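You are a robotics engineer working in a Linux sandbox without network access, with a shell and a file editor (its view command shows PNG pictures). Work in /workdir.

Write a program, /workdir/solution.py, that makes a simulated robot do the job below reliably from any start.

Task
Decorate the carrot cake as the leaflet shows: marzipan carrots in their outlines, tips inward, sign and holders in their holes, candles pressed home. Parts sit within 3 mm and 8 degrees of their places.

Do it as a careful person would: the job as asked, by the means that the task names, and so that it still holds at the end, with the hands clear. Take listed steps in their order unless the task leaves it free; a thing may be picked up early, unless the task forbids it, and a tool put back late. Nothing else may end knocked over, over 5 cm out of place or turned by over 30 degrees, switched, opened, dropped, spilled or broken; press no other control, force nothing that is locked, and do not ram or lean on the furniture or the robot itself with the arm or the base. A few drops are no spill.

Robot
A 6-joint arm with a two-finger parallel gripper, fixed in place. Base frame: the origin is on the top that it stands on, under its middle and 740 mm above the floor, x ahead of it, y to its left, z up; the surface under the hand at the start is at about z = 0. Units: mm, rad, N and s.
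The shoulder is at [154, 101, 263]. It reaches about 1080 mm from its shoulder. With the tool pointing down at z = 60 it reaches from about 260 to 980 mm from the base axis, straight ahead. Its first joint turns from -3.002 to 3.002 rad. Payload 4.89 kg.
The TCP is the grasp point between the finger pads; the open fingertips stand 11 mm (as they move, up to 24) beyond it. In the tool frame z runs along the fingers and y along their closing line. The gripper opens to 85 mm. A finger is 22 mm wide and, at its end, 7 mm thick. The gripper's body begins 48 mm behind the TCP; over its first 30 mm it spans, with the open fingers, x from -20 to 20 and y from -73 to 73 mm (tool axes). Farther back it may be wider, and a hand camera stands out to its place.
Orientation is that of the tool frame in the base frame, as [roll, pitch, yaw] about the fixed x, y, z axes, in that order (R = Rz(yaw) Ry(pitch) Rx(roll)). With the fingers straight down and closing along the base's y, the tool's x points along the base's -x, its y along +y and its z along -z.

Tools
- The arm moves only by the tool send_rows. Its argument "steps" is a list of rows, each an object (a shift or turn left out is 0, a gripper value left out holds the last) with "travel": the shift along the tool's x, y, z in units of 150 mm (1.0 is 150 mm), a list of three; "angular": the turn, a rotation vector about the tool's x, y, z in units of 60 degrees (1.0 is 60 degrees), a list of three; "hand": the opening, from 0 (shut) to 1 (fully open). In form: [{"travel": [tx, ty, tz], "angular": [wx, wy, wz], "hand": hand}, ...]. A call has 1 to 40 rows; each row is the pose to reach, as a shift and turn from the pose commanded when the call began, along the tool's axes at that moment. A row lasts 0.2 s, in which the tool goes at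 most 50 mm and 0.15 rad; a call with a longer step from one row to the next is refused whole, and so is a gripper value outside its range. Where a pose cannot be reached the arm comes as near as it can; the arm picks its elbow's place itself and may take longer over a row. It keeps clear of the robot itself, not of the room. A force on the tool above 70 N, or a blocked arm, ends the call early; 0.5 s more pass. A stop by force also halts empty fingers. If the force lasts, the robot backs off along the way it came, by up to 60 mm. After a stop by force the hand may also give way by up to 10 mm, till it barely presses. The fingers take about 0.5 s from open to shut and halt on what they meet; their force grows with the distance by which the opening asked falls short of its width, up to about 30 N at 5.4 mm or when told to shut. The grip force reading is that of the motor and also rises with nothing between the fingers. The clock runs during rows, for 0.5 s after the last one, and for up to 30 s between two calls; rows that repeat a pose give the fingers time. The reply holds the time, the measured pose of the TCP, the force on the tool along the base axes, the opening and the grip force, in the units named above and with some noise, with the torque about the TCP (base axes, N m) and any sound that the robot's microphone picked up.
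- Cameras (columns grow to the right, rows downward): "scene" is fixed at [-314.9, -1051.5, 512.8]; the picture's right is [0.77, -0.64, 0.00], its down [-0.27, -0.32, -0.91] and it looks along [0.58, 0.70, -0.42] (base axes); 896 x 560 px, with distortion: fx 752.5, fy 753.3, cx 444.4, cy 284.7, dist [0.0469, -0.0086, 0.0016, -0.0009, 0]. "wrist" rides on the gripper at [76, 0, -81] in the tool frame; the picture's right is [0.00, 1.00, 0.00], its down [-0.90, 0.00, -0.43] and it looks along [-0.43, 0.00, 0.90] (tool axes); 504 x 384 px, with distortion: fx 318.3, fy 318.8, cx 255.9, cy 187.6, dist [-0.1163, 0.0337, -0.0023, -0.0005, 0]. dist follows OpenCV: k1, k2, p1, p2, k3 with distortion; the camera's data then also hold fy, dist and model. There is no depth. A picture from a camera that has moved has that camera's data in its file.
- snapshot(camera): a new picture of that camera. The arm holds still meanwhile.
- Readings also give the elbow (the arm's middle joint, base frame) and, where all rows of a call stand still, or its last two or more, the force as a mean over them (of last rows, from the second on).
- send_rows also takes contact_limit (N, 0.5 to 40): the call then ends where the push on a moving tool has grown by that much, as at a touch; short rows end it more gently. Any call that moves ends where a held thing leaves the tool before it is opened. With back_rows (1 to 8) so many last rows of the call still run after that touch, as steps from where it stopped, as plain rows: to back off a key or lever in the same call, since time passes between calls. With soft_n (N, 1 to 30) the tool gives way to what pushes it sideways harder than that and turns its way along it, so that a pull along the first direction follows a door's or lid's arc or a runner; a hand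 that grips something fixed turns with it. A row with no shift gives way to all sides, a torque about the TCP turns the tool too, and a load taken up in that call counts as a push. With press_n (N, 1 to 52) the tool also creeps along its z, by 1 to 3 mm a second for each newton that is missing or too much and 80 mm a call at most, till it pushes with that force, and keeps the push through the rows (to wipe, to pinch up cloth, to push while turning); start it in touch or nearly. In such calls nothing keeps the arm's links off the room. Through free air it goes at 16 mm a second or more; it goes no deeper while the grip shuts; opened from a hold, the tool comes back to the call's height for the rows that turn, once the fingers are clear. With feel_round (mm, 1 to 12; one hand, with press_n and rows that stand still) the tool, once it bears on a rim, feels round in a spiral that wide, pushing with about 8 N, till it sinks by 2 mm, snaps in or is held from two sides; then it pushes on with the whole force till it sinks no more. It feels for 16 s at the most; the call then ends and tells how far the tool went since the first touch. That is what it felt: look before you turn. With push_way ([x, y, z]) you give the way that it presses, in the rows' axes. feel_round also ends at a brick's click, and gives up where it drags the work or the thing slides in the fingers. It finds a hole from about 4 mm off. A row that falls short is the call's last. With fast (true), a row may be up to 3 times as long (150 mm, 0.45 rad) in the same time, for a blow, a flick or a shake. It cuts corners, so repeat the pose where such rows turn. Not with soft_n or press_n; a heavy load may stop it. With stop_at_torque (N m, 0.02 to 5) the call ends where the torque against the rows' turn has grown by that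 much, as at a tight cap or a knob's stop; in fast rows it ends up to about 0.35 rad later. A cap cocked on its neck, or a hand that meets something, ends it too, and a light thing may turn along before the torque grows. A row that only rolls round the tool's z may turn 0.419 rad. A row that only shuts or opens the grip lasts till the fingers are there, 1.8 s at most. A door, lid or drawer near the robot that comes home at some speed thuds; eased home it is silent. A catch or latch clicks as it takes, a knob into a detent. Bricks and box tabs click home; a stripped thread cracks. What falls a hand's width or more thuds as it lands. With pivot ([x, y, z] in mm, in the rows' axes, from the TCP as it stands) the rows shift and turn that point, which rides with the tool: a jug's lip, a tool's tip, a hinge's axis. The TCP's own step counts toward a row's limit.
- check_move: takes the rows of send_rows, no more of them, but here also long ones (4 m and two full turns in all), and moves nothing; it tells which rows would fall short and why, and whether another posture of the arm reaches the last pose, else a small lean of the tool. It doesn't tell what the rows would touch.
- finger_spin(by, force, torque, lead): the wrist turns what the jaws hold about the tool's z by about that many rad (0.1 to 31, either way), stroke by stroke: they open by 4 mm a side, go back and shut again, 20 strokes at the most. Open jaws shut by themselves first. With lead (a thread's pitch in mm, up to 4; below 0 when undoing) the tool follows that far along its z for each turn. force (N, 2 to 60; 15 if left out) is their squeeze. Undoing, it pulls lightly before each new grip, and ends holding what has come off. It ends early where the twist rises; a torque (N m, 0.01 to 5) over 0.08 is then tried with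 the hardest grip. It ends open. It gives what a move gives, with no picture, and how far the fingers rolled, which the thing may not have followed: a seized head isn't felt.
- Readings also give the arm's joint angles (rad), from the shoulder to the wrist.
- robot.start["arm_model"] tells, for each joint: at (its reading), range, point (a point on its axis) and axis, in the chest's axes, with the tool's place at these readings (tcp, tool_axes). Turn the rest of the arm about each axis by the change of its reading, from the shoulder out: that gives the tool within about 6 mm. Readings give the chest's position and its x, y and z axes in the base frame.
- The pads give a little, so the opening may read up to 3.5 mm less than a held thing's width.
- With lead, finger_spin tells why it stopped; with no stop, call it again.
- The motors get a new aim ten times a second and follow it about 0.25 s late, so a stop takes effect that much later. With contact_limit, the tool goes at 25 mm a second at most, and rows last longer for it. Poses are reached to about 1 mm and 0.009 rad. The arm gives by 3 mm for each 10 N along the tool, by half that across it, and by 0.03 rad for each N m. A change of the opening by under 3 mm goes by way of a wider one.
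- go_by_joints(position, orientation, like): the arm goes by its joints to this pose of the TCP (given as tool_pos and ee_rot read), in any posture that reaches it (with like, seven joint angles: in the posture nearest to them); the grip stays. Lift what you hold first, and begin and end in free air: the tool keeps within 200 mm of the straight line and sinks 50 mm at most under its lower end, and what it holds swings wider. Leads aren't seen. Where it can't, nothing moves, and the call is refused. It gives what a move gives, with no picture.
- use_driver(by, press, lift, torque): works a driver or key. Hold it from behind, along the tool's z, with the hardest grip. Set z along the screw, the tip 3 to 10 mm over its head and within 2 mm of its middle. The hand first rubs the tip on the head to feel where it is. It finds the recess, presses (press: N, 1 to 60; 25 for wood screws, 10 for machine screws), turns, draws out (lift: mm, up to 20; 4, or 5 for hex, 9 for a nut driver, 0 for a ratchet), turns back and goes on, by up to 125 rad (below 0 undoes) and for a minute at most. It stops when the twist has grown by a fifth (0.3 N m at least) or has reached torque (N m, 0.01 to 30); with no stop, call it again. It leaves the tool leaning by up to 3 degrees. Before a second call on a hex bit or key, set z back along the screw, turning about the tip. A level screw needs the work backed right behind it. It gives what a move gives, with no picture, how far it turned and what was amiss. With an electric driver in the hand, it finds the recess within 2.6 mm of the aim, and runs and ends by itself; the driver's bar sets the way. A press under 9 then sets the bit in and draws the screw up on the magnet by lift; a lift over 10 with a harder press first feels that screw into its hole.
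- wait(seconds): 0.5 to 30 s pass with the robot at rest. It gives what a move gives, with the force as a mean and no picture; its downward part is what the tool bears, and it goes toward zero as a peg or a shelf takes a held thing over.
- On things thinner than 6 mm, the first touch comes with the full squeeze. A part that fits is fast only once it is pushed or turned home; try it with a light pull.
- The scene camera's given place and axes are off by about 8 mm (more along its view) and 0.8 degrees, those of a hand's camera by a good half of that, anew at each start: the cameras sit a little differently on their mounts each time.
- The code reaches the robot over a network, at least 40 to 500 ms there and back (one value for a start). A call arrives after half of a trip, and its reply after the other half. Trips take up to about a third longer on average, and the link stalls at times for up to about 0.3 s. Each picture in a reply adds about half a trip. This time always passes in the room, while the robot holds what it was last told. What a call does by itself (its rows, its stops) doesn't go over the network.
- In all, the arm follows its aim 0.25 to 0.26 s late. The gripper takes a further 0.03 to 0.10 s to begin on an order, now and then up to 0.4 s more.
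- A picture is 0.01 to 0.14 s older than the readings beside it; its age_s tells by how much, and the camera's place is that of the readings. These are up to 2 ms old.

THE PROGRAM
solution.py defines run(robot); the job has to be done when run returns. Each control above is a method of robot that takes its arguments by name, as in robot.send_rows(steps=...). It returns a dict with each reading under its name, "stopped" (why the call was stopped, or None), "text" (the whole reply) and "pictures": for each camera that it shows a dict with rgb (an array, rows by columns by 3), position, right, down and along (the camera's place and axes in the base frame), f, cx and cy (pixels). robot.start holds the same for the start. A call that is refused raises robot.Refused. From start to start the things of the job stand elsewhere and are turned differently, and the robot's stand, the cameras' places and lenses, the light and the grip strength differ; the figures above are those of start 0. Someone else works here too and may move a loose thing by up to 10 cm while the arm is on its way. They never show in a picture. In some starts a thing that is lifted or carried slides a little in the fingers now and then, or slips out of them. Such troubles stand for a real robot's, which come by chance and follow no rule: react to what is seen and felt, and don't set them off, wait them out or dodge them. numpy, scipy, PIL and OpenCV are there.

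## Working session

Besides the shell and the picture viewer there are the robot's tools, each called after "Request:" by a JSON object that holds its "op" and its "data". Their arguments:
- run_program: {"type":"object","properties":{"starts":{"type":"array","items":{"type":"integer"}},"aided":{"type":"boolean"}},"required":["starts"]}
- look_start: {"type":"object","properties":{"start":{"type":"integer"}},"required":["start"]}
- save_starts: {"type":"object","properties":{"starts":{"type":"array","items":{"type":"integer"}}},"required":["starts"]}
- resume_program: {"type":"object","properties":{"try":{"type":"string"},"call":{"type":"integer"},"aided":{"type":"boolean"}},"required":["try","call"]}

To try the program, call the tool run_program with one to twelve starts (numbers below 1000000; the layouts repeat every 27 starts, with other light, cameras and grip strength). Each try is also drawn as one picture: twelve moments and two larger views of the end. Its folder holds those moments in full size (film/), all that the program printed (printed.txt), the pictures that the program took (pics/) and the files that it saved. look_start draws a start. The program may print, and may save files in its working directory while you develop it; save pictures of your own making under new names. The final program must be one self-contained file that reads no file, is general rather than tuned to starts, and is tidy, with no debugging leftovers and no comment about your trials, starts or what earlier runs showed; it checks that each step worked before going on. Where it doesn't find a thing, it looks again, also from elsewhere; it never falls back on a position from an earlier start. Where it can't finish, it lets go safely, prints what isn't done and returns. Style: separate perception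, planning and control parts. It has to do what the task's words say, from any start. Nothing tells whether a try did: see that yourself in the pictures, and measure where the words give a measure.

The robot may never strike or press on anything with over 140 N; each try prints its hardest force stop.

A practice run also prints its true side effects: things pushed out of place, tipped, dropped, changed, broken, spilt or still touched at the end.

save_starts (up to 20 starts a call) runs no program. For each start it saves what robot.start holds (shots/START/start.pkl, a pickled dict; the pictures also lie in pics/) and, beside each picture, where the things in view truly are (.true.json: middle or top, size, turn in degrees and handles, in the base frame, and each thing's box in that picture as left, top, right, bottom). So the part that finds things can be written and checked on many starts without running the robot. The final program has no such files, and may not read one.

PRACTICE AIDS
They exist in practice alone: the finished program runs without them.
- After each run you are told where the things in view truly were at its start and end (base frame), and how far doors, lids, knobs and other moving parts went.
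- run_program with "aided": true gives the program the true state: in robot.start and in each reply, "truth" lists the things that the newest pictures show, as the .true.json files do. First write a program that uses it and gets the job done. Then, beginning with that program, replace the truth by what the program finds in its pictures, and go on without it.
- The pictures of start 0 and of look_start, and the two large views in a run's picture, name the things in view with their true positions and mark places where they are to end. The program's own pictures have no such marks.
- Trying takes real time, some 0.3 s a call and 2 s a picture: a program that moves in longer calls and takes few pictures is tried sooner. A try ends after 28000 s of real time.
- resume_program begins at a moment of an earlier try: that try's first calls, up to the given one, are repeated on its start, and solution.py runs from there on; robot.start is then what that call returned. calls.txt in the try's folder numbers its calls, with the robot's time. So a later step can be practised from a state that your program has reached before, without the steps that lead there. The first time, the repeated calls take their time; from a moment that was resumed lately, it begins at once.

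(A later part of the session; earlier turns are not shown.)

```bash
cd /workdir && cat src/34_plan_grasp.py src/40_arm.py
```

```text
LEAST_ROOM = 1.0


def grasps_of(grip):
    """Tool poses in a thing's frame for a grip, their costs, and a number that equally turned ones share."""
    spins, pitches = np.array(list(grip.spins)) * DEG, np.arange(24) * 15 * DEG
    turns = (turn(Z, spins)[:, None] @ turn(Y, pitches)).reshape(-1, 4, 4)
    tip, short = fingertip(min(grip.width, 16) if grip.rough else grip.width), 4.5 * grip.rough
    depths = np.r_[np.arange(-1 - short, 5.1, 1.2), 7, 9, 13, 17]
    pads = grid([-8.5, -7, -5, -2.5, 0, 2.5, 5, 7, 8.5], [0], tip - depths)
    poses = (turns[:, None] @ shift(-pads)).reshape(-1, 4, 4)
    x, _, z = np.moveaxis(carry(inverse(poses), np.linspace(-0.5, 0.5, 9)[:, None] * grip.length * Z), -1, 0)
    inside = np.minimum(PAD_HALF_WIDTH - np.abs(x), tip - z)
    hold = np.mean(ramp(inside, -0.5 - 1.5 * short, 2.5) + 0.25 * ramp(inside, 2.5, 7), axis=1) / 1.25
    costs = 5 * (1 - hold) + 0.03 * np.abs(x.mean(axis=1))
    costs += np.repeat(list(grip.spins.values()), len(pitches) * len(pads))
    firm = hold > 0.25
    return grip.frame @ poses[firm], costs[firm], np.flatnonzero(firm) // len(pads)


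def rough_grips(part):
    """Level pinches from any side, which only serve to bring a thing to open ground."""
    thickest = part.pose @ part.kind.grips[0].frame
    lengthwise = frame_along(thickest[:3, 2] * [1, 1, 0] + 1e-3 * X, thickest[:3, 3])
    for skew in np.array([0, 20, -20, 40, -40, 60, -60]) * DEG:
        frame = inverse(part.pose) @ lengthwise @ turn(X, skew)
        across = carry(inverse(frame), part.kind.points)[:, 1]
        if np.ptp(across) < FULL_OPENING - 6:
            frame = frame @ shift((across.min() + across.max()) / 2 * Y)
            yield Grip(frame, 6, np.ptp(across), SKEW_SPIN, rough=True)


def tilt_cost(z_up):
    """What it costs to lean the tool, by the upward share of its z axis."""
    return 0.8 * np.arccos(np.clip(-z_up, -1, 1)) ** 2


def tightness(room):
    """What it costs to have so little room round the hand."""
    return np.where(room > LEAST_ROOM, 0.6 * np.maximum(2.2 - room, 0) + 0.02 * np.maximum(10 - room, 0), np.inf)


def backed(tool, distances):
    return tool[..., None, :, :] @ shift(-np.array(distances, float)[:, None] * Z)


def cheapest(costs, groups):
    """The index of the cheapest in each group, cheapest first."""
    order = np.argsort(costs)
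    return order[np.sort(np.unique(groups[order], return_index=True)[1])]


@dataclass
class Pick:
    """How to take a thing: the grip, the tool's pose in the thing's frame and the opening to come with."""

    grip: Grip
    grasp: np.ndarray
    opening: float


@dataclass
class Put:
    """Where to let a thing go: its pose, and the seat (-1 for none) that is `drop` mm below that."""

    pose: np.ndarray
    seat: int
    drop: float


@dataclass
class Goals:
    """Poses in which a thing may be let go, with their costs, seats (-1 for none) and drop heights."""

    poses: np.ndarray
    costs: np.ndarray
    seats: np.ndarray
    drops: np.ndarray

    def put(self, index):
        return Put(self.poses[index], self.seats[index], self.drops[index])


class Grasps:
    """Chooses how to pinch a thing so that it can be both taken and put where it is to go."""

    STAND_OFF = 70.0
    LET_GO = 8.0

    def __init__(self, paths):
        self.paths, self.world, self.kinematics = paths, paths.world, paths.kinematics

    def way_out(self, part):
        """The shift that frees a thing: along its axis out of a hole, else straight up."""
        sunk = clearance(self.world.solids(part), carry(part.pose, part.kind.skin), 1) < -7
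        return (part.kind.depth + 12) * part.pose[:3, 2] if sunk else 14 * Z

    def way_in(self, kind, poses, seats):
        """The shifts from the poses of letting go up to where the thing hovers before."""
        return np.where(np.asarray(seats)[..., None] < 0, 40 * Z, (kind.depth + 25) * poses[..., :3, 2])

    def seats(self, kind):
        """The free places on the cake."""
        spins = np.arange(0, 360, 15 if kind.round else 360) * DEG
        options = list(product(self.world.free_seats(kind), kind.drops, spins))
        poses = [self.world.cake @ kind.seats[seat] @ shift(drop * Z) @ turn(Z, spin) for seat, drop, spin in options]
        seats, drops, _ = np.array(options).T
        return Goals(np.array(poses), np.array([kind.drops[drop] for drop in drops]), seats.astype(int), drops)

    def _open_ground(self, solids, near):
        """Frames on bare, level ground that the hand can reach from most sides, the best ones near a point."""
        flat = grid(np.arange(-240, 111, 35), np.arange(-380, 381, 40))
        on_board = within(flat, 40 - BOARD_HALF, BOARD_HALF - 40)
        spots = self.world.board @ shift(np.c_[flat, BOARD_TOP * on_board])
        spots = spots[~within(flat, PAPER[0] - 35, PAPER[1] + 35)]
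        spots = spots[clearance(solids, carry(spots, lathe((0, 6), (20, 6), (40, 6))), 6) > 5]
        frames = (spots[:, None] @ turn(Z, np.arange(8) * 45 * DEG)).reshape(-1, 4, 4)
        leans = turn(Y, np.array([-35, 0, 35]) * DEG)[:, None] @ TOOL_DOWN @ turn(Z, np.array([0, np.pi]))
        tools = backed(frames[:, None] @ shift(36 * Z) @ leans.reshape(-1, 4, 4), [0, self.STAND_OFF])
        reached = np.sum(self.paths.slack(tools, Hand(32), solids, 10).min(axis=2) > 4, axis=1)
        return frames[np.argsort(np.linalg.norm(frames[:, :3, 3] - near, axis=1) - 400 * reached)[:32]]

    def benches(self, kind, near, without=None):
        """Poses over open ground from which a thing falls so that it can be taken better."""
        spins = turn(Z, np.arange(0, 360, 180 if kind.round else 360) * DEG)
        options = list(product(kind.falls, spins, (0.5, 4, 9)))
        poses = np.array([shift((kind.height(fall) + drop) * Z) @ fall @ spin for (fall, _), spin, drop in options])
        frames = self._open_ground(self.world.solids(without), near)
        costs, drops = np.tile(np.array([(cost + drop / 5, drop) for (_, cost), _, drop in options]).T, len(frames))
        return Goals((frames[:, None] @ poses).reshape(-1, 4, 4), costs, np.full(len(costs), -1), drops)

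    def _candidates(self, part, grip, solids):
        """The grasps that point downward and leave room for the fingertips, cheapest first, in lots."""
        grasps, costs, groups = grasps_of(grip)
        tools, widths = part.pose @ grasps, (grip.width, min(grip.width, 16) if grip.rough else grip.width)
        tips = np.concatenate([finger_points(round(width))[:8] for width in widths])
        costs = costs + tilt_cost(tools[:, 2, 2]) + 2 * np.abs(tools[:, 2, 1])
        keep = (tools[:, 2, 2] < -0.15) & (np.abs(tools[:, 2, 1]) < 0.65) & self.kinematics.joints(tools)[1]
        keep[keep] = clearance(solids, carry(tools[keep], tips), 2) > LEAST_ROOM
        order = np.flatnonzero(keep)[np.argsort(costs[keep])]
        for first in range(0, len(order), 900):
            lot = order[first:first + 900]
            yield grasps[lot], costs[lot], groups[lot]

    def _taking(self, part, width, grasps, solids):
        """What it costs to come in, pinch and leave by each grasp, and the opening to come with."""
        tools = part.pose @ grasps
        widest = np.ptp(part.kind.points @ grasps[:, :3, 1].T, axis=0)
        own = clearance(part.kind.solids, carry(grasps, finger_points(round(width))), 1)
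        openings = np.minimum(width + np.array([16, 9, 5]), FULL_OPENING)
        rooms = [clearance(solids, carry(backed(tools, [0, 12]), finger_points(round(opening))), 10).min(axis=1)
                 for opening in openings]
        costs = np.where((widest < width + 3) | (own > 0), tightness(np.array(rooms)) + [[0], [0.4], [1.2]], np.inf)
        openings, costs = openings[costs.argmin(axis=0)], costs.min(axis=0)
        lifted = shift(self.way_out(part)) @ tools
        course = np.concatenate([backed(tools, [0, 35, self.STAND_OFF]), backed(lifted, [0, 25, 50])], axis=1)
        for opening in set(openings):
            some = (openings == opening) & np.isfinite(costs)
            costs[some] += 0.3 * tightness(self.paths.slack(course[some], Hand(opening), solids, 10).min(axis=1))
        loads = carry(course[:, 3:] @ inverse(grasps)[:, None], part.kind.skin)
        return np.where(clearance(solids, loads, 1).min(axis=1) > -0.5, costs, np.inf), openings

    def room_to_put(self, tools, way_in, width, solids):
        """The least room that the hand has as it comes down to some poses, lets go and backs off."""
        entry = shift(way_in[:, None] * np.array([[0], [0.5], [1]])) @ tools[:, None]
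        leaving = backed(tools, [0, 20, 45, self.STAND_OFF])
        return np.minimum(self.paths.slack(entry, Hand(width), solids, 10).min(axis=1),
                          self.paths.slack(leaving, Hand(width + self.LET_GO), solids, 10).min(axis=1))

    def _puts(self, kind, width, grasps, costs, groups, goals, starts, solids):
        """Pairs of a grasp's number and a put for which the hand has room, about the best first."""
        start_joints = self.kinematics.joints(starts)[0]
        tips = np.concatenate([finger_points(round(width + extra))[:8] for extra in (0, self.LET_GO)])
        x_up, y_up, z_up = (goals.poses[:, 2, :3] @ grasps[:, :3, axis].T for axis in range(3))
        bounds = costs + goals.costs[:, None] + tilt_cost(z_up) + 1.5 * np.maximum(-x_up, 0)
        pairs = np.flatnonzero((z_up < -0.1) & (np.abs(y_up) < 0.85))
        pairs, tried = pairs[np.argsort(bounds.flat[pairs])], np.zeros(0, int)
        for first in range(0, min(len(pairs), 400000), 8000):
            goal, grasp = np.unravel_index(pairs[first:first + 8000], bounds.shape)
            tools, alike = goals.poses[goal] @ grasps[grasp], groups[grasp] * len(goals.poses) + goal
            q, reached = self.kinematics.joints(tools)
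            room = clearance(solids, carry(tools, tips), 10)
            totals = bounds[goal, grasp] + tightness(room) + 0.15 * self.paths.effort(start_joints[grasp], q)
            usable = np.flatnonzero(reached & (room > LEAST_ROOM) & ~np.isin(alike, tried))
            usable = usable[cheapest(totals[usable], alike[usable])]
            for batch in filter(len, np.array_split(usable, len(usable) // 150 + 1)):
                tried = np.r_[tried, alike[batch]]
                way_in = self.way_in(kind, goals.poses[goal[batch]], goals.seats[goal[batch]])
                room = self.room_to_put(tools[batch], way_in, width, solids)
                for index in batch[np.argsort(totals[batch] + tightness(room))][:np.sum(room > LEAST_ROOM)]:
                    yield grasp[index], goals.put(goal[index])
                if len(tried) > 5000:
                    return

    def picks(self, part, grip, goals):
        """Ways to take a thing by a grip after which it can be brought to one of the goals."""
        solids, offered = self.world.solids(part), set()
        for grasps, costs, groups in self._candidates(part, grip, solids):
            extra, openings = self._taking(part, grip.width, grasps, solids)
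            grasps, costs, groups, openings = (values[np.isfinite(extra)]
                                               for values in (grasps, costs + extra, groups, openings))
            for index, _ in self._puts(part.kind, grip.width, grasps, costs, groups, goals, part.pose @ grasps, solids):
                if groups[index] not in offered:
                    offered.add(groups[index])
                    yield Pick(grip, grasps[index], openings[index])

    def puts(self, held, width, goals, tool):
        """Ways to bring the thing in the hand to one of the goals."""
        none, grasp = np.zeros(1, int), inverse(held.pose)[None]
        for _, put in self._puts(held.kind, width, grasp, none, none, goals, tool[None], self.world.solids()):
            yield put


# ======================================================================================
# Control
# ======================================================================================


class Arm:
    """Moves the tool along poses given in the base frame, and reads the robot's senses."""

    def __init__(self, robot):
        self.robot, self.reading = robot, robot.start
        self.order = FULL_OPENING
        self.heard = ""

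    @property
    def pose(self):
        return pose_of(Rotation.from_euler("xyz", self.reading["ee_rot"]).as_matrix(), self.reading["tool_pos"])

    @property
    def opening(self):
        return float(self.reading["opening"])

    @property
    def holding(self):
        return self.order == 0 and self.opening > 1.5

    def _steps(self, poses):
        """Rows for poses; their rotation vectors run on past half a turn without a jump."""
        moves = inverse(self.pose) @ poses
        steps, last = [], np.zeros(3)
        for move, vector in zip(moves, rotation_vector(moves)):
            last = min(vector, vector - 2 * np.pi * unit(vector), key=lambda option: gap(option, last))
            steps.append({"travel": (move[:3, 3] / 150).tolist(), "angular": (last / (60 * DEG)).tolist(),
                          "hand": self.order / FULL_OPENING})
        return steps

    def _send(self, steps, **options):
        """Sends rows, and tells whether they were cut short."""
        try:
            self.reading = self.robot.send_rows(steps=steps, **options)
        except self.robot.Refused as refusal:
            raise Trouble(f"a move was refused: {refusal}") from refusal
        self.heard += "".join(line for line in self.reading["text"].splitlines() if "heard" in line)
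        return bool(self.reading["stopped"]) or "out of reach" in self.reading["text"]

    def allows(self, poses):
        """Whether the robot itself finds all these poses in reach, one after the other."""
        chosen = np.unique(np.linspace(0, len(poses) - 1, 40).round().astype(int))
        try:
            return "fall short" not in self.robot.check_move(steps=self._steps(poses[chosen]))["text"]
        except self.robot.Refused:
            return False

    def follow(self, poses):
        """Goes through poses in free air."""
        while len(poses):
            turned = np.linalg.norm(rotation_vector(inverse(self.pose) @ poses[:39]), axis=1)
            count = max(int(np.cumprod(turned < 2.0).sum()), 1)
            steps, poses = self._steps(poses[:count]), poses[count:]
            if self._send(steps if len(poses) else steps + steps[-1:]):
                raise Trouble(f"a move ended early: {self.reading['stopped'] or 'out of reach'}")

    def glide(self, goal, stride=12.0):
        """Goes straight to a pose in free air."""
        self.follow(straight(self.pose, goal, stride))

    def settle(self, goal, point):
        """Shifts the tool until a point that rides with it is where it would be at the goal."""
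        for _ in range(4):
            miss = carry(goal, point) - carry(self.pose, point)
            if np.linalg.norm(miss) < 0.45:
                break
            self.follow(straight(self.pose, shift(miss) @ self.pose, 5.0))

    def feel(self, vector, limit, stride=1.0, **options):
        """Shifts the tool slowly until its push has grown by `limit` N, and tells whether it did."""
        poses = straight(self.pose, shift(vector) @ self.pose, max(stride, np.linalg.norm(vector) / 38))
        steps = self._steps(poses)
        return self._send(steps + steps[-1:], contact_limit=limit, **options)

    def open(self, opening):
        if abs(opening - self.order) > 0.5:
            self.order = opening
            self._send(self._steps(self.pose[None]))

    def shut(self):
        self.open(0)

    def snapshot(self, mount):
        picture = self.robot.snapshot(camera="wrist")["pictures"]["wrist"]
        return View(picture, self.pose, self.opening, mount)

    def overview(self):
        return View(self.robot.snapshot(camera="scene")["pictures"]["scene"])
```

```bash
cd /workdir && cat src/50_scout.py
```

```text
class Pilot:
    """Brings the hand from one place to another."""

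    def __init__(self, arm, paths):
        self.arm, self.paths, self.world = arm, paths, paths.world

    @property
    def hand(self):
        held = self.world.held
        return Hand(self.arm.opening) if held is None else Hand(self.arm.opening, carry(held.pose, held.kind.skin))

    def travel(self, goal, then=()):
        """Goes to a pose if there is a way, and one on through some more poses; tells whether it went."""
        rows = self.paths.route(self.arm.pose, goal, self.hand)
        if rows is None or not self.arm.allows(np.array([*rows, *then])):
            return False
        self.arm.follow(rows)
        return True

    def rise(self):
        """Feels the way up, if the hand is down among the things."""
        height = CLUTTER_HEIGHT + 15 - self.hand.lowest(self.arm.pose)
        poses = shift(np.linspace(0, height, 12)[:, None] * Z) @ self.arm.pose
        room = self.paths.slack(poses, self.hand, self.world.solids())
        free = np.cumprod(room > min(room[0], 5) - 1).sum()
        if height > 0 and free > 1:
            self.arm.feel((poses[free - 1] - self.arm.pose)[:3, 3], 5.0, 5.0)


class Scout:
    """Takes the hand's camera round, and keeps what is known of the world up to date."""

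    CALIBRATION_VIEWS = ((190, 5), (170, 35), (250, 35), (170, 35), (220, 35))
    SEARCH_ROUNDS = 3

    def __init__(self, pilot):
        self.pilot, self.arm, self.world = pilot, pilot.arm, pilot.world
        self.mount, self.cast, self.first_view = CAMERA_MOUNT, None, None
        self.cells = grid(*(np.arange(low + 10, high, 20) for low, high in WORK_AREA.T), [0])
        self.looks, self.likeliest = np.zeros(len(self.cells), int), np.array([-40.0, 0, 0])

    def view(self):
        view = self.arm.snapshot(self.mount)
        view.cast = view.cast if self.cast is None else self.cast
        return view

    def look(self, target, distance, **manner):
        """A view of a point, or None if the arm can get to no place from which it shows."""
        hand = self.pilot.hand if self.world.held else Hand(FULL_OPENING)
        for farther in (1, 1.35):
            poses = self.pilot.paths.viewpoints(self.arm.pose, target, distance * farther, hand, self.mount, **manner)
            if any(self.pilot.travel(pose) for pose in islice(poses, 10)):
                if not self.world.held:
                    self.arm.open(FULL_OPENING)
                return self.view()
        return None

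    def looks_at(self, target, distance, leans, earlier=(), **manner):
        """Views of a point from different sides."""
        views = []
        for lean in leans:
            views.append(self.look(target, distance, earlier=[*earlier, *views], lean=lean * DEG, **manner))
            if views[-1] is None:
                raise Trouble("the camera cannot get there")
        return views

    # ---- The board, the cake and the camera's own place

    def get_bearings(self, first_overview):
        self._find_board(first_overview)
        for _ in range(3):
            views = self._calibrate(self._find_cake())
            if views:
                break
        else:
            raise Trouble("the cake's top does not show clearly")
        self.cast = colour_cast(views, self.world.board)
        for view in views:
            view.cast = self.cast
        self.world.board = fit_board(views, self.world)[0]
        homes = [(SIGN, [*SIGN_STAND, BOARD_TOP - SIGN_FOOT])]
        homes += [(CANDLE, [x, CANDLE_RACK_Y, BOARD_TOP - CANDLE_FOOT]) for x in RACK_HOLES_X]
        self.world.parts += [Part(kind, self.world.board @ shift(home)) for kind, home in homes]
        for view in views:
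            self._notice(view)

    def _find_board(self, overview):
        views = [overview]
        for heading in np.array([0, -45, 45, -80, 80]) * DEG:
            self.world.board = find_board(views)
            if self.world.board is not None:
                view = self.look(carry(self.world.board, [-60, 0, 40]), 350, height=200, lean=10 * DEG)
                if view is not None:
                    view.cast = self.cast = colour_cast([view], self.world.board)
                    self.world.board, count = fit_board([view], self.world)
                    if count > 30:
                        self.first_view = view
                        return
            self.world.board = None
            view = self.look(carry(turn(Z, heading), 500 * X), 440, height=290)
            views = views[1:] + [self.arm.overview() if view is None else view]
        raise Trouble("the board is nowhere to be seen")

    def _find_cake(self):
        """The cake's rough pose, by wide views over the board."""
        for place in ([-60, 0], [-60, 0], [-150, 150], [-150, -150], [20, 180], [20, -180]):
            target = carry(self.world.board, [*place, 40])
            view, self.first_view = self.first_view or self.look(target, 350, height=200), None
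            if view is not None:
                cake, score = spot_cake(view, target, 280)
                if score > 0.1:
                    return cake
        raise Trouble("the cake is nowhere to be seen")

    def _calibrate(self, rough):
        """Measures the camera's mount and the cake's pose together; gives the views, or None if they disagree."""
        self.world.cake, views, marks = rough, [], []
        for distance, lean in self.CALIBRATION_VIEWS:
            view = self.look(rough[:3, 3], distance, earlier=views, lean=lean * DEG, height=115, roll=75 * DEG)
            found = view and cake_alone(view, rough[:3, 3])
            if found:
                views.append(view)
                self.world.cake, marks = found[0], marks + found[1]
        if len(views) < 4:
            return None
        _, cake = calibrate(views, marks, self.world.cake)
        marks = cake_marks(views, cake, (), 3)
        mount, cake = calibrate(views, marks, cake)
        if min(support([some for some in marks if some.view is view], cake) for view in views) < 35:
            return None
        self.mount, self.world.cake = mount, cake
        return views

    def _covers(self, view):
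        """Convex shapes that may hide the cake's top."""
        things = [(part.kind, part.pose) for part in self.world.seated()]
        things += [(held.kind, view.tool @ held.pose) for held in [self.world.held] if held]
        return [carry(pose, points) for kind, pose in things for _, points in kind.pieces]

    def _cake_in(self, views, guess, spread):
        """The cake's pose near a guess, if the views bear one out."""
        move = guess @ inverse(self.world.cake)
        covers = [carry(move, points) for points in self._covers(views[-1])]
        cake, marks = fit_cake(views, Belief(guess, spread, guess), covers)
        return cake if support(marks, cake) > 16 * len(views) else None

    def cake_stayed(self, view):
        """Whether a view shows the cake where it was."""
        cake = self._cake_in([view], self.world.cake, [2, 2, 0.3, 0.003, 0.003, 0.03])
        return cake is not None and np.abs(carry(cake, RINGS) - carry(self.world.cake, RINGS)).max() < 1.0

    def track_cake(self):
        """Measures the cake's pose anew, wherever it is now, and gives the views that show it."""
        guess = self.world.cake
        for _ in range(4):
            views = self.looks_at(guess[:3, 3], 200, (20, 20), height=115)
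            cake = self._cake_in(views, guess, [3, 3, 1, 0.01, 0.01, 0.03])
            if cake is None:
                cake = self._cake_in(views, spot_cake(views[-1], guess[:3, 3], 120)[0], [10, 10, 6, 0.1, 0.1, 0.1])
            if cake is not None:
                self.world.move_cake(cake)
                return views
            guess = self._find_cake()
            self.world.move_cake(guess)
        raise Trouble("the cake's top does not show clearly")

    def inspect(self):
        """Looks at everything on the cake; what is not in its place counts as loose again."""
        views, doubtful = self.track_cake(), self.world.seated()
        for more in (True, True, False):
            fits = {part: fit_part(views, part.kind, Belief(part.pose, [2, 2, 2, 0.06, 0.06, 0.08]), self.world)
                    for part in doubtful}
            doubtful = [part for part, (pose, score) in fits.items()
                        if score < 0.42 or not self.world.fits_seat(part.kind, pose, part.seat)]
            self.report(fits, doubtful)
            if not doubtful:
                return
            if more:
                views = views[-2:] + self.looks_at(doubtful[0].position, 190, (28, 28), views, height=115)
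        candles = {part.seat for part in self.world.seated(CANDLE) if part not in doubtful}
        for part in doubtful:
            if part.kind is not HOLDER or part.seat not in candles:
                print(f"A {part.kind.name} is not in its place.")
                self.world.parts.remove(part)
                self.expect(part.kind, fits[part][0], part.failures)

    def report(self, *a):
        pass

    # ---- Loose things

    def _sought(self):
        return [kind for kind in LEAFLET_ORDER
                if sum(part.kind is kind and part.sure for part in self.world.parts) < len(kind.seats)]

    def _notice(self, view, least_score=0.56):
        """Adds the loose things that a view shows, and marks off the ground that it shows."""
        for kind in self._sought():
            for pose, score in spot_parts([view], kind, self.world):
                if score > least_score and all(gap(pose[:3, 3], part.position) > 18 for part in self.world.parts):
                    self.world.parts.append(Part(kind, pose, sure=False))
        points = carry(self.world.board, self.cells + 16 * Z)
        shown = view.read(cv2.erode(view.clear, np.ones((21, 21)), borderValue=0), view.project(points)) > 0.9
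        shown &= (np.linalg.norm(view.eye - points, axis=1) < 440) & (angle_between(view.eye - points, Z) < 48 * DEG)
        self.looks += shown & self.world.in_sight(view.eye, points)

    def search(self, kind, count):
        """Looks over the table, least seen parts first, until so many loose things of a kind are known."""
        points = carry(self.world.board, self.cells + 16 * Z)
        walls = [solid.moved(self.world.cake) for solid in CAKE_SOLIDS[1:2]] + ROBOT_STAND[1:2]
        self.looks[clearance(walls, points[:, None], 1) < 0] = self.SEARCH_ROUNDS
        likely = np.exp(-np.linalg.norm((self.cells - self.likeliest)[:, :2] / [200, 300], axis=1) ** 2)
        apart = np.linalg.norm(self.cells[:, None] - self.cells, axis=-1)
        while len(self.world.loose(kind)) < count and self.looks.min() < self.SEARCH_ROUNDS:
            done = self.looks.min()
            worth = np.exp(-(apart / 130) ** 2) @ (likely * (self.looks == done))
            cell = np.argmax(worth * (self.looks == done))
            view = self.look(points[cell], 320 - 40 * done, height=125, lean=(8 + 12 * done) * DEG)
            if view is not None:
                self._notice(view, 0.56 - 0.08 * done)
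            self.looks[(apart[cell] < 65) & (self.looks == done)] += 1

    def expect(self, kind, pose, failures):
        """Takes note that a thing has come down about here."""
        self.world.parts.append(Part(kind, pose, sure=False, failures=failures))
        self.looks[:], self.likeliest = 0, carry(inverse(self.world.board), pose[:3, 3])

    def examine(self, part):
        """Measures a loose thing and its neighbours from close by; gives the views, or None if it is gone."""
        tall = part.position[2] - self.world.ground(part.position) > 15
        views = self.looks_at(part.position, 190, (40, 40) if tall and part.kind is not HOLDER else (20, 20), height=55)
        middle = part.position.copy()
        for kind in {part.kind, CARROT, HOLDER}:
            fits = [fit_part(views, kind, Belief(known.pose, [3, 3, 2, 0.1, 0.1, 0.1]), self.world)
                    for known in self.world.near(kind, middle, 15) if known.sure and known.seat is None]
            fits = [settled(views, kind, *fit, self.world) for fit in fits]
            if kind is not part.kind or not fits or fits[0][1] < 0.6 or kind in (CARROT, HOLDER):
                fits += spot_parts(views, kind, self.world, middle, 110 if kind is part.kind else 65)
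            self._merge(kind, fits, part)
        return views if part in self.world.parts else None

    def _merge(self, kind, fits, examined):
        """Brings the known things of a kind into line with fresh fits."""
        confirmed = []
        for pose, score in sorted(fits, key=lambda fit: -fit[1]):
            if score > 0.48 and all(gap(pose[:3, 3], other.position) > 12 for other in confirmed):
                known = [part for part in self.world.near(kind, pose[:3, 3], 25) if part not in confirmed]
                if not known:
                    known = [Part(kind, pose, sure=False)]
                    self.world.parts += known
                if known[0].seat is None:
                    known[0].pose = upright_frame(kind, pose)
                    known[0].sure |= known[0] is examined
                confirmed.append(known[0])
        if examined.kind is kind and examined not in confirmed:
            self.world.parts.remove(examined)
            if examined.sure:
                self.looks[:], self.likeliest = 0, carry(inverse(self.world.board), examined.position)

    def _turn_of(self, part):
        """Sorts loose things: those on the cake first, those that gave trouble last, else by distance."""
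        on_cake = gap(part.position, self.world.cake[:3, 3]) < 85
        return part.failures - 2 * on_cake, gap(part.position, self.arm.pose[:3, 3])

    def find(self, kind):
        """A loose thing of a kind, freshly measured, and the views of it."""
        for _ in range(12):
            self.search(kind, 1)
            if not self.world.loose(kind):
                break
            part = min(self.world.loose(kind), key=self._turn_of)
            part.failures += 1
            views = self.examine(part)
            if views:
                part.failures -= 1
                return part, views
        raise Missing(f"no further {kind.name} is to be seen")

    def confirm(self, part, views):
        """Refines a thing's pose by a view from where the hand is, and makes sure that it is still there."""
        view = self.view()
        pose, score = fit_part([*views, view], part.kind, Belief(part.pose, [1, 1, 1, 0.05, 0.05, 0.05]),
                               self.world, (1.5, 1))
        fits = agreement([view], part.kind, pose, self.world)
        if len(fits) > 20 and fits.mean() < 0.3:
            raise Trouble(f"the {part.kind.name} is no longer where it was")
        pose = settled([*views, view], part.kind, pose, score, self.world)[0]
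        part.pose = nearest_spin(part.kind, pose, part.pose)

    def in_hand(self, view):
        """The pose in the tool's frame of the held thing, as a view shows it."""
        held = self.world.held
        belief = Belief(view.tool @ held.pose, [2.5, 0.3, 2.5, 0.04, 0.1, 0.04], view.tool)
        pose, score = fit_part([view], held.kind, belief)
        self.report_hand(held, inverse(view.tool) @ pose, score)
        return held.pose
```

```bash
cd /workdir && cat src/60_hands.py dev/rec.py dev/t_plan.py dev/lib.py dev/ev.sh dev/shots.py
```

```text
class Hands:
    """Takes things, and puts them on the cake or down on open ground."""

    PROBES = np.array([[0, 0], [0, 0], [1.6, 0], [-1.6, 0], [0, 1.6], [0, -1.6], [3.2, 0], [-3.2, 0]])

    def __init__(self, scout, grasps):
        self.scout, self.grasps = scout, grasps
        self.pilot, self.arm, self.world = scout.pilot, scout.arm, scout.world

    def pinch(self, part, pick, views):
        """Takes hold of a thing; tells False, without having moved, if the arm cannot go that way."""
        arm, pad = self.arm, fingertip(pick.grip.width) * Z
        tool, far = backed(part.pose @ pick.grasp, [0, Grasps.STAND_OFF])
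        arm.open(min(pick.opening, arm.order))
        if not self.pilot.travel(far, then=[tool]):
            return False
        arm.open(pick.opening)
        self.scout.confirm(part, views)
        tool, near, far = backed(part.pose @ pick.grasp, [0, 12, Grasps.STAND_OFF])
        arm.glide(far)
        if not (self._reach(near, pad, 5.0) and self._reach(tool, pad, 2.0) and self._shut_on(pick.grip)):
            arm.open(pick.opening)
            arm.glide(far)
            raise Trouble(f"the fingers did not get hold of the {part.kind.name}")
        miss = carry(inverse(arm.pose) @ tool, pad) - pad
        self.world.parts.remove(part)
        self.world.held = Part(part.kind, shift(miss * [1, 0, 1]) @ inverse(pick.grasp), failures=part.failures)
        return True

    def _reach(self, goal, point, stride):
        """Feels the way to a pose, and tells whether nothing was in the way."""
        if self.arm.feel(carry(goal, point) - carry(self.arm.pose, point), 4.0, stride):
            return gap(carry(goal, point), carry(self.arm.pose, point)) < 1.5
        self.arm.settle(goal, point)
        return True

    def _shut_on(self, grip):
        self.arm.shut()
        return self.arm.holding and (grip.rough or -4 < self.arm.opening - grip.width < 2)

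    def lift(self, part):
        lifted = shift(self.grasps.way_out(part)) @ self.arm.pose
        self.arm.glide(lifted, 4.0)
        self.arm.glide(backed(lifted, [50])[0])

    def _hover(self, goals):
        """Brings the held thing over one of the goals, and gives that."""
        held = self.world.held
        for put in islice(self.grasps.puts(held, self.arm.opening, goals, self.arm.pose), 12):
            tool = put.pose @ inverse(held.pose)
            over = shift(self.grasps.way_in(held.kind, put.pose, put.seat)) @ tool
            if self.pilot.travel(over, then=backed(tool, [0, Grasps.STAND_OFF])):
                self.arm.glide(over)
                return put
        raise Trouble(f"the hand cannot bring the {held.kind.name} there")

    def _let_go(self):
        """Opens the fingers, and gives the thing that they held."""
        self.arm.open(min(self.arm.opening + 1 + Grasps.LET_GO, FULL_OPENING))
        part, self.world.held = self.world.held, None
        return part

    def _back_off(self):
        self.arm.glide(backed(self.arm.pose, [25])[0], 5.0)
        self.arm.glide(backed(self.arm.pose, [Grasps.STAND_OFF - 25])[0])

    def _push_in(self, way):
        """Pushes the held thing along a way into its hole, giving way to the hole's sides."""
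        self.arm.heard = ""
        self.arm.feel(way, 8.0, soft_n=1.5)
        if self.world.held.kind is CANDLE and self.arm.holding and "snap" not in self.arm.heard:
            self.arm.feel(4 * unit(way), 14.0, soft_n=1.5)

    def _lower(self, put, probe):
        """Lowers the held thing into its seat, and tells whether it got there; if not, it lifts it again."""
        arm, held, up = self.arm, self.world.held, put.pose[:3, 2]
        foot = carry(held.pose, held.kind.skin[:, 2].min() * Z)
        beside = unit(np.cross(up, arm.pose[:3, 1]))
        tool = shift(probe[0] * beside + probe[1] * np.cross(up, beside)) @ put.pose @ inverse(held.pose)
        rise, over = max(held.kind.depth - put.drop, 0) + 6, arm.pose
        arm.feel(carry(shift(rise * up) @ tool, foot) - carry(arm.pose, foot), 4.0, 4.0)
        arm.settle(shift(rise * up) @ tool, foot)
        way = -(rise + (0.3 if put.drop else 2.5)) * up
        if held.kind.depth:
            self._push_in(way)
        else:
            arm.feel(way, 3.0)
        if not arm.holding:
            raise Trouble(f"the {held.kind.name} has left the fingers")
        short = (carry(arm.pose, foot) - carry(tool, foot)) @ up
        if short < 3 or (held.kind is CANDLE and "snap" in arm.heard):
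            return True
        arm.glide(shift((rise - short) * up) @ arm.pose, 4.0)
        arm.glide(over)
        return False

    def _leave_in(self, seat):
        part = self._let_go()
        self.world.put_in(part, seat)
        self.world.parts.append(part)
        self._back_off()

    def seat(self):
        """Puts the held thing into a free place on the cake."""
        held, tracked = self.world.held, False
        for probe in self.PROBES:
            put = self._hover(self.grasps.seats(held.kind))
            view = self.scout.view()
            held.pose = self.scout.in_hand(view)
            if not tracked and not self.scout.cake_stayed(view):
                self.scout.track_cake()
                tracked = True
            elif self._lower(put, probe):
                return self._leave_in(put.seat)
        raise Trouble(f"the {held.kind.name} does not go into its place")

    def press(self, seat):
        """Pushes the held thing, which stands in its hole already, home."""
        held, up = self.world.held, self.world.cake[:3, 2]
        proud = (carry(self.arm.pose, held.position) - carry(self.world.cake, held.kind.seats[seat][:3, 3])) @ up
        self._push_in(-(proud + 2.5) * up)
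        self._leave_in(seat)

    def set_down(self):
        """Puts the held thing down on open ground."""
        held = self.world.held
        put = self._hover(self.grasps.benches(held.kind, self.arm.pose[:3, 3] * [1, 1, 0]))
        self.arm.feel((put.pose @ inverse(held.pose) - self.arm.pose)[:3, 3], 2.5, 1.5)
        self._release()

    def _release(self):
        part = self._let_go()
        self.scout.expect(part.kind, self.arm.pose @ part.pose, part.failures)
        self._back_off()

    def recover(self):
        """Leaves the hand empty and clear of things after a mishap."""
        for step in (self.set_down, self.set_down, self._drop_gently):
            with suppress(Trouble):
                if self.world.held and self.arm.holding:
                    step()
        if self.world.held:
            lost, self.world.held = self.world.held, None
            pose = self.arm.pose @ lost.pose
            pose[2, 3] = self.world.ground(pose[:3, 3]) + 8
            self.scout.expect(lost.kind, pose, lost.failures)
        with suppress(Trouble):
            self.pilot.rise()

    def _drop_gently(self):
        self.arm.feel(-self.pilot.hand.lowest(self.arm.pose) * Z, 3.0, 3.0)
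        self._release()


# ======================================================================================
# The job
# ======================================================================================


class Job:
    """Fills the places on the cake, sort by sort."""

    MOST_STEPS = 80

    def __init__(self, robot):
        self.world = World()
        paths = Paths(Kinematics(robot.start), self.world)
        self.grasps = Grasps(paths)
        self.scout = Scout(Pilot(Arm(robot), paths))
        self.hands = Hands(self.scout, self.grasps)
        self.overview = View(robot.start["pictures"]["scene"])

    def _pinch(self, part, views, grips, goals):
        return any(self.hands.pinch(part, pick, views)
                   for grip in grips for pick in islice(self.grasps.picks(part, grip, goals), 8))

    def _advance(self, kind):
        """Seats one thing of a kind, or lays one so that it can be seated next; tells whether it seated one."""
        part, views = self.scout.find(kind)
        part.failures += 1
        seat = self.world.seat_under(part)
        if self._pinch(part, views, kind.grips, self.grasps.seats(kind)):
            if seat is None:
                self.hands.lift(part)
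                self.hands.seat()
            else:
                self.hands.press(seat)
            return True
        if self._pinch(part, views, [*kind.grips, *rough_grips(part)], self.grasps.benches(kind, part.position, part)):
            self.world.held.failures -= 1
            self.hands.lift(part)
            self.hands.set_down()
        return False

    def work(self):
        self.scout.get_bearings(self.overview)
        for kind in (CARROT, HOLDER):
            self.scout.search(kind, len(kind.seats))
        checked = True
        for _ in range(self.MOST_STEPS):
            kind = next((kind for kind in LEAFLET_ORDER if self.world.wanted(kind)), None)
            try:
                if not checked:
                    self.scout.inspect()
                    checked = True
                elif kind is None:
                    return
                else:
                    checked = False
                    checked = not self._advance(kind)
            except Trouble as trouble:
                print(f"Trying again: {trouble}.")
                self.hands.recover()
        raise Trouble("it has taken too many tries")


def run(robot):
    job = Job(robot)
    try:
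        job.work()
        print("The cake is decorated.")
    except (Trouble, Missing) as trouble:
        job.hands.recover()
        left = ", ".join(f"{job.world.wanted(kind)} {kind.name}(s)" for kind in LEAFLET_ORDER if job.world.wanted(kind))
        print(f"Stopped: {trouble}. Not on the cake: {left or 'nothing, but the last check is missing'}.")
import pickle,time,traceback,builtins
np.set_printoptions(suppress=True,linewidth=200,precision=1)
_f=open('log.txt','w')
def log(*a): _f.write(' '.join(map(str,a))+'\n'); _f.flush()
def print(*a): log('PRINT',*a); (str(a[0]).startswith(('Stopped','The cake')) and builtins.print(*a))
class Rec:
    """records calls"""
    def __init__(s,r): s.r=r; s.start=r.start; s.Refused=r.Refused; s.last=r.start; s.shots=[]; s.tag=''; s.truth=r.start.get('truth'); s.n=0; s.t0=time.time(); s.job=None
    def _note(s,name,L,extra=''):
        s.last=L; s.n+=1
        more=[l for l in L['text'].split('\n') if l.split(':')[0] not in('clock','tool_pos','ee_rot','force','ft_torque','opening','grasp_force','joint angles','elbow','chest position','chest axes',"joints allow a turn about the tool's z of")]
        log(f"   #{s.n} t={L['clock']}",name,extra,L['tool_pos'],np.degrees(L['ee_rot']).round(),'F',L['force'],'o',L['opening'],L['grasp_force'],('STOP '+str(L['stopped'])) if L['stopped'] else '',more or '')
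        return L
    def send_rows(s,steps,**k): return s._note('rows',s.r.send_rows(steps=steps,**k),f'{len(steps)} {k or ""}')
    def wait(s,**k): return s._note('wait',s.r.wait(**k))
    def check_move(s,**k):
        r=s.r.check_move(**k); s.n+=1
        if 'fall short' in r['text']: log(f'   #{s.n} check REFUSED',r['text'][:200])
        return r
    def snapshot(s,camera):
        r=s.r.snapshot(camera=camera); s.truth=r.get('truth'); s.n+=1; w=s.job.world; pk=lambda p:p and (p.kind.name,p.pose.copy(),p.seat,p.sure)
        tag=[f.name for f in traceback.extract_stack() if f.name in('_find_board','_find_cake','_calibrate','search','examine','confirm','track_cake','inspect','seat','set_down','pinch')]
        s.shots.append(dict(tag='/'.join(tag),n=s.n,camera=camera,picture=r['pictures'][camera],truth=s.truth,reading={k:v for k,v in s.last.items() if k not in('pictures','truth')},
            board=w.board,cake=w.cake,parts=[pk(p) for p in w.parts],held=pk(w.held),mount=s.job.scout.mount,cast=s.job.scout.cast))
        log(f'   #{s.n} snap',len(s.shots)-1,camera,s.shots[-1]['tag']); return r
    def save(s): pickle.dump(s.shots,open('shots.pkl','wb')); log('real',round(time.time()-s.t0),'cpu',round(time.process_time()),'shots',len(s.shots),'clock',s.last['clock'])
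NAMES={'carrot':('marzipan carrot',[-5,0,0]),'holder':('candle holder',[0,0,-9.5]),'sign':('birthday sign',[0,0,-20]),'candle':('birthday candle',[0,0,0])}
def vs_truth(kind,pose):
    if not R.truth: return ''
    name,mid=NAMES[kind.name]; c=carry(pose,mid); T=[t for t in R.truth if t['name']==name]
    if not T: return 'truth none'
    t=min(T,key=lambda t:gap(t['centre'],c)); return f"err {c-t['centre']} ttilt {t['tilt']} tyaw {t['yaw']}"
def desc(kind,pose):
    ax=pose[:3,2 if kind.round else 0]
    return f"{kind.name} {pose[:3,3]} tilt {np.degrees(angle_between(pose[:3,2],Z)):.0f} yaw {np.degrees(np.arctan2(ax[1],ax[0])):.0f} {vs_truth(kind,pose)}"
def delta(a,b): E=inverse(a)@b; return f"{E[:3,3]} {np.degrees(rotation_vector(E))}"
def lean(T): return '%d%s'%(np.degrees(angle_between(T[:3,2],-Z)),'^' if T[2,0]>0.1 else 'v' if T[2,0]<-0.1 else '')
def wrap(cls,name,after=None,before=None):
    f=getattr(cls,name)
    def g(self,*a,**k):
        if before: before(self,*a,**k)
        r=f(self,*a,**k)
        if after: after(self,r,*a,**k)
        return r
    setattr(cls,name,g)
def _bear(s,r,*a):
    log('BEARINGS mount',delta(CAMERA_MOUNT,s.mount),'cake',s.world.cake[:3,3],np.degrees(rotation_vector(s.world.cake)),'board',s.world.board[:2,3],[t for t in R.truth or [] if 'cake' in t['name']][:1] and [(t['centre'],t['yaw']) for t in R.truth if 'cake' in t['name']])
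wrap(Scout,'get_bearings',_bear)
wrap(Scout,'examine',lambda s,r,p:log('EXAMINE',desc(p.kind,p.pose) if r else f'{p.kind.name} {p.position} GONE'))
wrap(Scout,'confirm',lambda s,r,p,v:log('CONFIRM',desc(p.kind,p.pose)))
wrap(Scout,'cake_stayed',lambda s,r,v:r or log('CAKE NOT CONFIRMED'))
wrap(World,'move_cake',before=lambda s,p:log('CAKE',delta(s.cake,p)))
def _take(s,part,pick,views):
    g=pick.grip; c=carry(inverse(pick.grasp),g.frame[:3,3])
    log('TAKE',part.kind.name,'grip',part.kind.grips.index(g) if g in part.kind.grips else 'rough',f'w{g.width:.0f} o{pick.opening:.0f}',lean(part.pose@pick.grasp),f'pad({c[0]:.0f},{fingertip(g.width)-c[2]:.0f})')
wrap(Hands,'pinch',before=_take,after=lambda s,r,*a:log('TOOK',r,s.arm.opening))
wrap(Hands,'_hover',lambda s,r,g:log('HOVER seat',r.seat,'drop',r.drop,lean(s.arm.pose),'part tilt %.0f'%np.degrees(angle_between(r.pose[:3,2],Z))))
wrap(Hands,'_lower',lambda s,r,put,probe:log('LOWERED',r,probe,s.arm.heard))
def _hand(s,part,pose,score):
    log('INHAND %.2f'%score,'shift',(pose-part.pose)[:3,3],np.degrees(rotation_vector(pose@inverse(part.pose))),'prior',vs_truth(part.kind,s.arm.pose@part.pose))
def _report(s,fits,doubtful):
    for part,(pose,score) in fits.items(): log('DOUBT' if part in doubtful else '  SEATED',part.kind.name,part.seat,'%.2f'%score,delta(s.world.cake@part.kind.seats[part.seat],nearest_spin(part.kind,pose,s.world.cake)),vs_truth(part.kind,pose))
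Scout.report=_report; Scout.report_hand=_hand
wrap(Hands,'press',before=lambda s,seat:log('PRESS',seat))
_picks=Grasps.picks
def _tp(s,part,grip,goals):
    t=time.process_time(); n=0
    for p in _picks(s,part,grip,goals):
        if time.process_time()-t>5: log('SLOW picks %.0f'%(time.process_time()-t))
        yield p; n+=1; t=time.process_time()
    if time.process_time()-t>5 or n: log('picks exhausted',n,'%.0f s'%(time.process_time()-t))
Grasps.picks=_tp
_run=run; _init=Job.__init__
def _ji(s,r): R.job=s; _init(s,r)
Job.__init__=_ji
def run(robot):
    global R
    R=Rec(robot)
    try: _run(R)
    except Exception: log(traceback.format_exc()); builtins.print('CRASHED')
    if R.job.world.cake is not None: log('FINALCAKE',R.job.world.cake.round(4).tolist())
    R.save()
from t_shape import *
import os
if not os.path.exists('dev/worlds.pkl'):
    W={}
    for name,K,mid in (('marzipan carrot',CARROT,[-5,0,0]),('candle holder',HOLDER,[0,0,-9.5])):
        for s,t,V,w in cases(name):
            F=spot_parts(V,K,w,np.array(t['centre']),45)
            W.setdefault(s,[]).append((K.name,min(F,key=lambda f:gap(carry(f[0],mid),t['centre']))[0]))
    pickle.dump(W,open('dev/worlds.pkl','wb'))
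W=pickle.load(open('dev/worlds.pkl','rb')); KK={k.name:k for k in LEAFLET_ORDER}
for s in (map(int,sys.argv[1:]) if sys.argv[1:] else W):
    w=World(tboard(s),C[s][1]); w.parts=[Part(KK[n],frame_along(p[:3,2],p[:3,3]) if KK[n].round else p) for n,p in W[s]]
    w.parts+=[Part(SIGN,w.board@shift([*SIGN_STAND,68]))]+[Part(CANDLE,w.board@shift([x,CANDLE_RACK_Y,41])) for x in RACK_HOLES_X]
    G=Grasps(Paths(Kinematics(TR.start(s)),w)); out=[]
    todo=list(w.parts)
    while todo:
        part=todo.pop(0); t=time.time(); K=part.kind; res='NONE'
        for gname,goals in (('seat',lambda:G.seats(K)),('bench',lambda:G.benches(K,part.position,part))):
            goals=goals()
            for gi,grip in enumerate(K.grips+list(rough_grips(part))*(gname=='bench')):
                pk=next(G.picks(part,grip,goals),None)
                if pk: break
            if pk: break
        w.parts.remove(part)
        if pk:
            T=part.pose@pk.grasp; put=next(G.puts(Part(K,inverse(pk.grasp)),pk.grip.width,goals,T),None)
            T2=put.pose@pk.grasp; c=carry(inverse(pk.grasp),grip.frame[:3,3]); f=lambda T:'%d%s'%(np.degrees(angle_between(T[:3,2],-Z)),'^' if T[2,0]>0.1 else 'v' if T[2,0]<-0.1 else '')
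            res=f"{gname}{gi} {f(T)}>{f(T2)} ({c[0]:.0f},{fingertip(pk.grip.width)-c[2]:.0f}) o{pk.opening-pk.grip.width:.0f} d{put.drop:.0f}"
        if pk and put.seat<0 and not hasattr(part,'again'):
            P=frame_along(put.pose[:3,2]*[1,1,0],[*put.pose[:2,3],8+w.ground(put.pose[:3,3])]) if K.round else shift([*put.pose[:2,3],6.5+w.ground(put.pose[:3,3])])@turn(Z,np.arctan2(put.pose[1,0],put.pose[0,0]))
            n=Part(K,P); n.again=1; w.parts.append(n); todo.insert(0,n); res+=' to%d'%np.degrees(angle_between(put.pose[:3,2],Z))
        else:
            seat=put.seat if pk and put.seat>=0 else G.seats(K).seats[0]
            w.parts.append(Part(K,w.seat(K,seat),seat))
        dt=time.time()-t
        if not (res.startswith('seat0') and K is not HOLDER and dt<4 and pk.opening-pk.grip.width>10 and put.drop==0): out.append(f"{K.name[:3]}{np.degrees(angle_between(part.pose[:3,2],Z)):.0f}: {res}"+f" {dt:.0f}s"*(dt>4))
    print(s,' | '.join(out),flush=True)
import glob,sys,os
os.environ.setdefault('OMP_NUM_THREADS','1'); os.environ.setdefault('OPENBLAS_NUM_THREADS','1')
sys.path.insert(0,'/workdir/dev')
for _f in sorted(glob.glob('/workdir/src/*.py')): exec(compile(open(_f).read(),_f,'exec'))
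import truth as TR, pickle, time
from mont import mont
np.set_printoptions(suppress=True,linewidth=200,precision=2)
def tboard(s):
    b,a=TR.board(s); return shift([*b,0])@turn(Z,a)
def runs(pat='01[01]'):
    R={}
    for d in sorted(glob.glob(f'/workdir/runs/{pat}_start*')): R[int(d.split('start')[-1])]=d
    return dict(sorted(R.items()))
def tool_of(r): return pose_of(Rotation.from_euler('xyz',r['ee_rot']).as_matrix(),r['tool_pos'])
def load(d,mount=None):
    S=pickle.load(open(d+'/shots.pkl','rb'))
    for x in S:
        x['view']=View(x['picture'],tool_of(x['reading']),x['reading']['opening'],CAMERA_MOUNT if mount is None else mount) if x['camera']=='wrist' else View(x['picture'])
    return S
def alltruth(S):
    K={}
    for x in S:
        for t in x['truth'] or []: K[(t['name'],tuple(t['centre']))]=t
    return list(K.values())
#!/bin/bash
# ev.sh run [from] [count] : events of a run, compact
grep -vE '^   #|SEATED|^CAKE \[|^CONFIRM|^FINALCAKE|^BEARINGS' /workdir/runs/$1/log.txt | sed -E 's/ +/ /g; s/\[ /\[/g; s/ \]/\]/g; s/Trying again: //; s/ttilt/tt/; s/tyaw/ty/' | cut -c1-150 | awk '/^(TOOK|HOVER|LOWERED|TAKE|INHAND)/{sub(/^INHAND/,"IH"); sub(/ shift.*prior/,""); printf " | %s",$0; next}{printf "\n%s",$0}' | tail -n +${2:-1} | head -n ${3:-30} | cut -c1-${4:-260}; echo
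import sys,pickle
from mont import mont
d=sys.argv[1]; S=pickle.load(open(f'/workdir/runs/{d}/shots.pkl','rb'))
idx=[int(a) for a in sys.argv[4:]]
mont([S[i]['picture']['rgb'] for i in idx],'/workdir/pics/a.png',int(sys.argv[2]),float(sys.argv[3]))
```

```bash
cd /workdir && cat dev/truth.py dev/t_shape.py | head -60; ls shots | head -40 | tr '\n' ' '; ls runs | tr '\n' ' '; for d in runs/015_*; do echo $d $(tail -1 $d/log.txt); done; df -h . | tail -1
```

```text
import pickle,json,numpy as np,glob
np.set_printoptions(suppress=True,linewidth=200,precision=2)
def things(s):
    T=[]
    for f in sorted(glob.glob(f'/workdir/shots/{s}/pics/*.true.json')):
        for t in json.load(open(f))['things']:
            if not any(u['name']==t['name'] and u['centre']==t['centre'] for u in T): T.append(t)
    return T
def board(s):
    T=things(s); c=[t for t in T if t['name']=='birthday candle']; g=[t for t in T if t['name']=='birthday sign']
    a=np.radians(c[0]['yaw']-90) 
    if g: a=np.radians(g[0]['yaw']+90)
    R=np.array([[np.cos(a),-np.sin(a)],[np.sin(a),np.cos(a)]])
    if len(c)==4: b=np.mean([t['centre'][:2] for t in c],0)-R@[-22.5,-210]
    else: b=np.array(g[0]['centre'][:2])-R@[97,180]
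    return b,a
def start(s): return pickle.load(open(f'/workdir/shots/{s}/start.pkl','rb'))
if __name__=='__main__':
  for s in range(27):
    st=start(s); T=things(s); b,a=board(s); ck=[t for t in T if t['name']=='carrot cake'][0]
    R=np.array([[np.cos(a),-np.sin(a)],[np.sin(a),np.cos(a)]])
    print(s,len(T),'board',b.round(),round(np.degrees(a)),'cake',ck['centre'],((ck['centre'][:2]-b)@R).round(),ck['yaw'],'tool',st['tool_pos'],round(st['ee_rot'][2],2),'cam',st['pictures']['scene']['position'])
  print(st.keys(), st['pictures']['scene'].keys())
import lib
from lib import *
from scipy.optimize import least_squares
C=pickle.load(open('dev/cal.pkl','rb'))
def cases(name):
    out=[]
    for s,d in runs().items():
        S=load(d,C[s][0]); w=World(tboard(s),C[s][1]); cast=colour_cast([x['view'] for x in S[:5]],w.board)
        for x in S: x['view'].cast=cast
        for t in alltruth(S):
            V=[x['view'] for x in S if x['tag']==(t['name'],t['centre'])]
            if t['name']==name and len(V)==2: out.append((s,t,V,w))
    return out
def draw(v,kind,pose,size=90,z=3,world=None):
    u=v.project(pose[:3,3]).round(); im=cv2.getRectSubPix(v.rgb,(size+1,size+1),tuple(map(float,u))).astype(np.uint8)
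    im=cv2.resize(im,None,fx=z,fy=z,interpolation=cv2.INTER_CUBIC); f=lambda p:((p-u+size/2+.5)*z-.5).round().astype(int)
    for p in f(v.project(carry(pose,silhouette(v,kind,pose)[0]))): cv2.circle(im,tuple(map(int,p)),1,(0,0,255),-1)
    return im
if __name__=='__main__':
    ims=[]
    for s,t,V,w in cases('marzipan carrot'):
        if t['tilt']>2: continue
        P=shift(t['centre'])@turn(Z,t['yaw']*DEG)@shift([5,0,0]); P[2,3]=t['foot_top_z'][0]+6.5
        p,sc=fit_part(V,CARROT,Belief(P,[5,5,5,.3,.3,.3]),w); E=inverse(P)@p
        print(s,round(sc,2),E[:3,3],np.degrees(rotation_vector(E)))
        if len(ims)<24: ims+=[draw(v,CARROT,p) for v in V]
    mont(ims,'pics/a.png',6,1)
0 1 10 11 12 13 14 15 16 17 18 19 2 20 21 22 23 24 25 26 3 4 5 6 7 8 9 002_start1 004_start0 005_start0 006_start25 007_start20 007_start8 008_start8 009_start0 010_start0 010_start1 010_start19 010_start8 011_start10 011_start11 011_start12 011_start13 011_start14 011_start18 011_start2 011_start20 011_start3 011_start5 011_start6 011_start9 012_start12 012_start7 013_start12 014_start12 015_start0 015_start12 015_start13 015_start14 015_start16 015_start18 015_start19 015_start20 015_start26 015_start5 015_start8 015_start9 runs/015_start0 real 2315 cpu 231 shots 109 clock 1244.1
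runs/015_start12 real 14441 cpu 2922 shots 590 clock 6645.9
runs/015_start13 real 2174 cpu 216 shots 113 clock 1113.9
runs/015_start14 real 3512 cpu 551 shots 169 clock 1620.2
runs/015_start16 real 3523 cpu 386 shots 213 clock 2027.5
runs/015_start18 real 2849 cpu 544 shots 185 clock 1277.3
runs/015_start19 real 3078 cpu 573 shots 183 clock 1591.8
runs/015_start20 real 2811 cpu 306 shots 148 clock 1536.0
runs/015_start26 real 4943 cpu 673 shots 255 clock 3058.8
runs/015_start5 real 4138 cpu 1181 shots 174 clock 1920.7
runs/015_start8 real 1891 cpu 268 shots 110 clock 885.3
runs/015_start9 real 2535 cpu 251 shots 128 clock 1360.6
/dev/vda        252G  4.1G   78G   5% /
```

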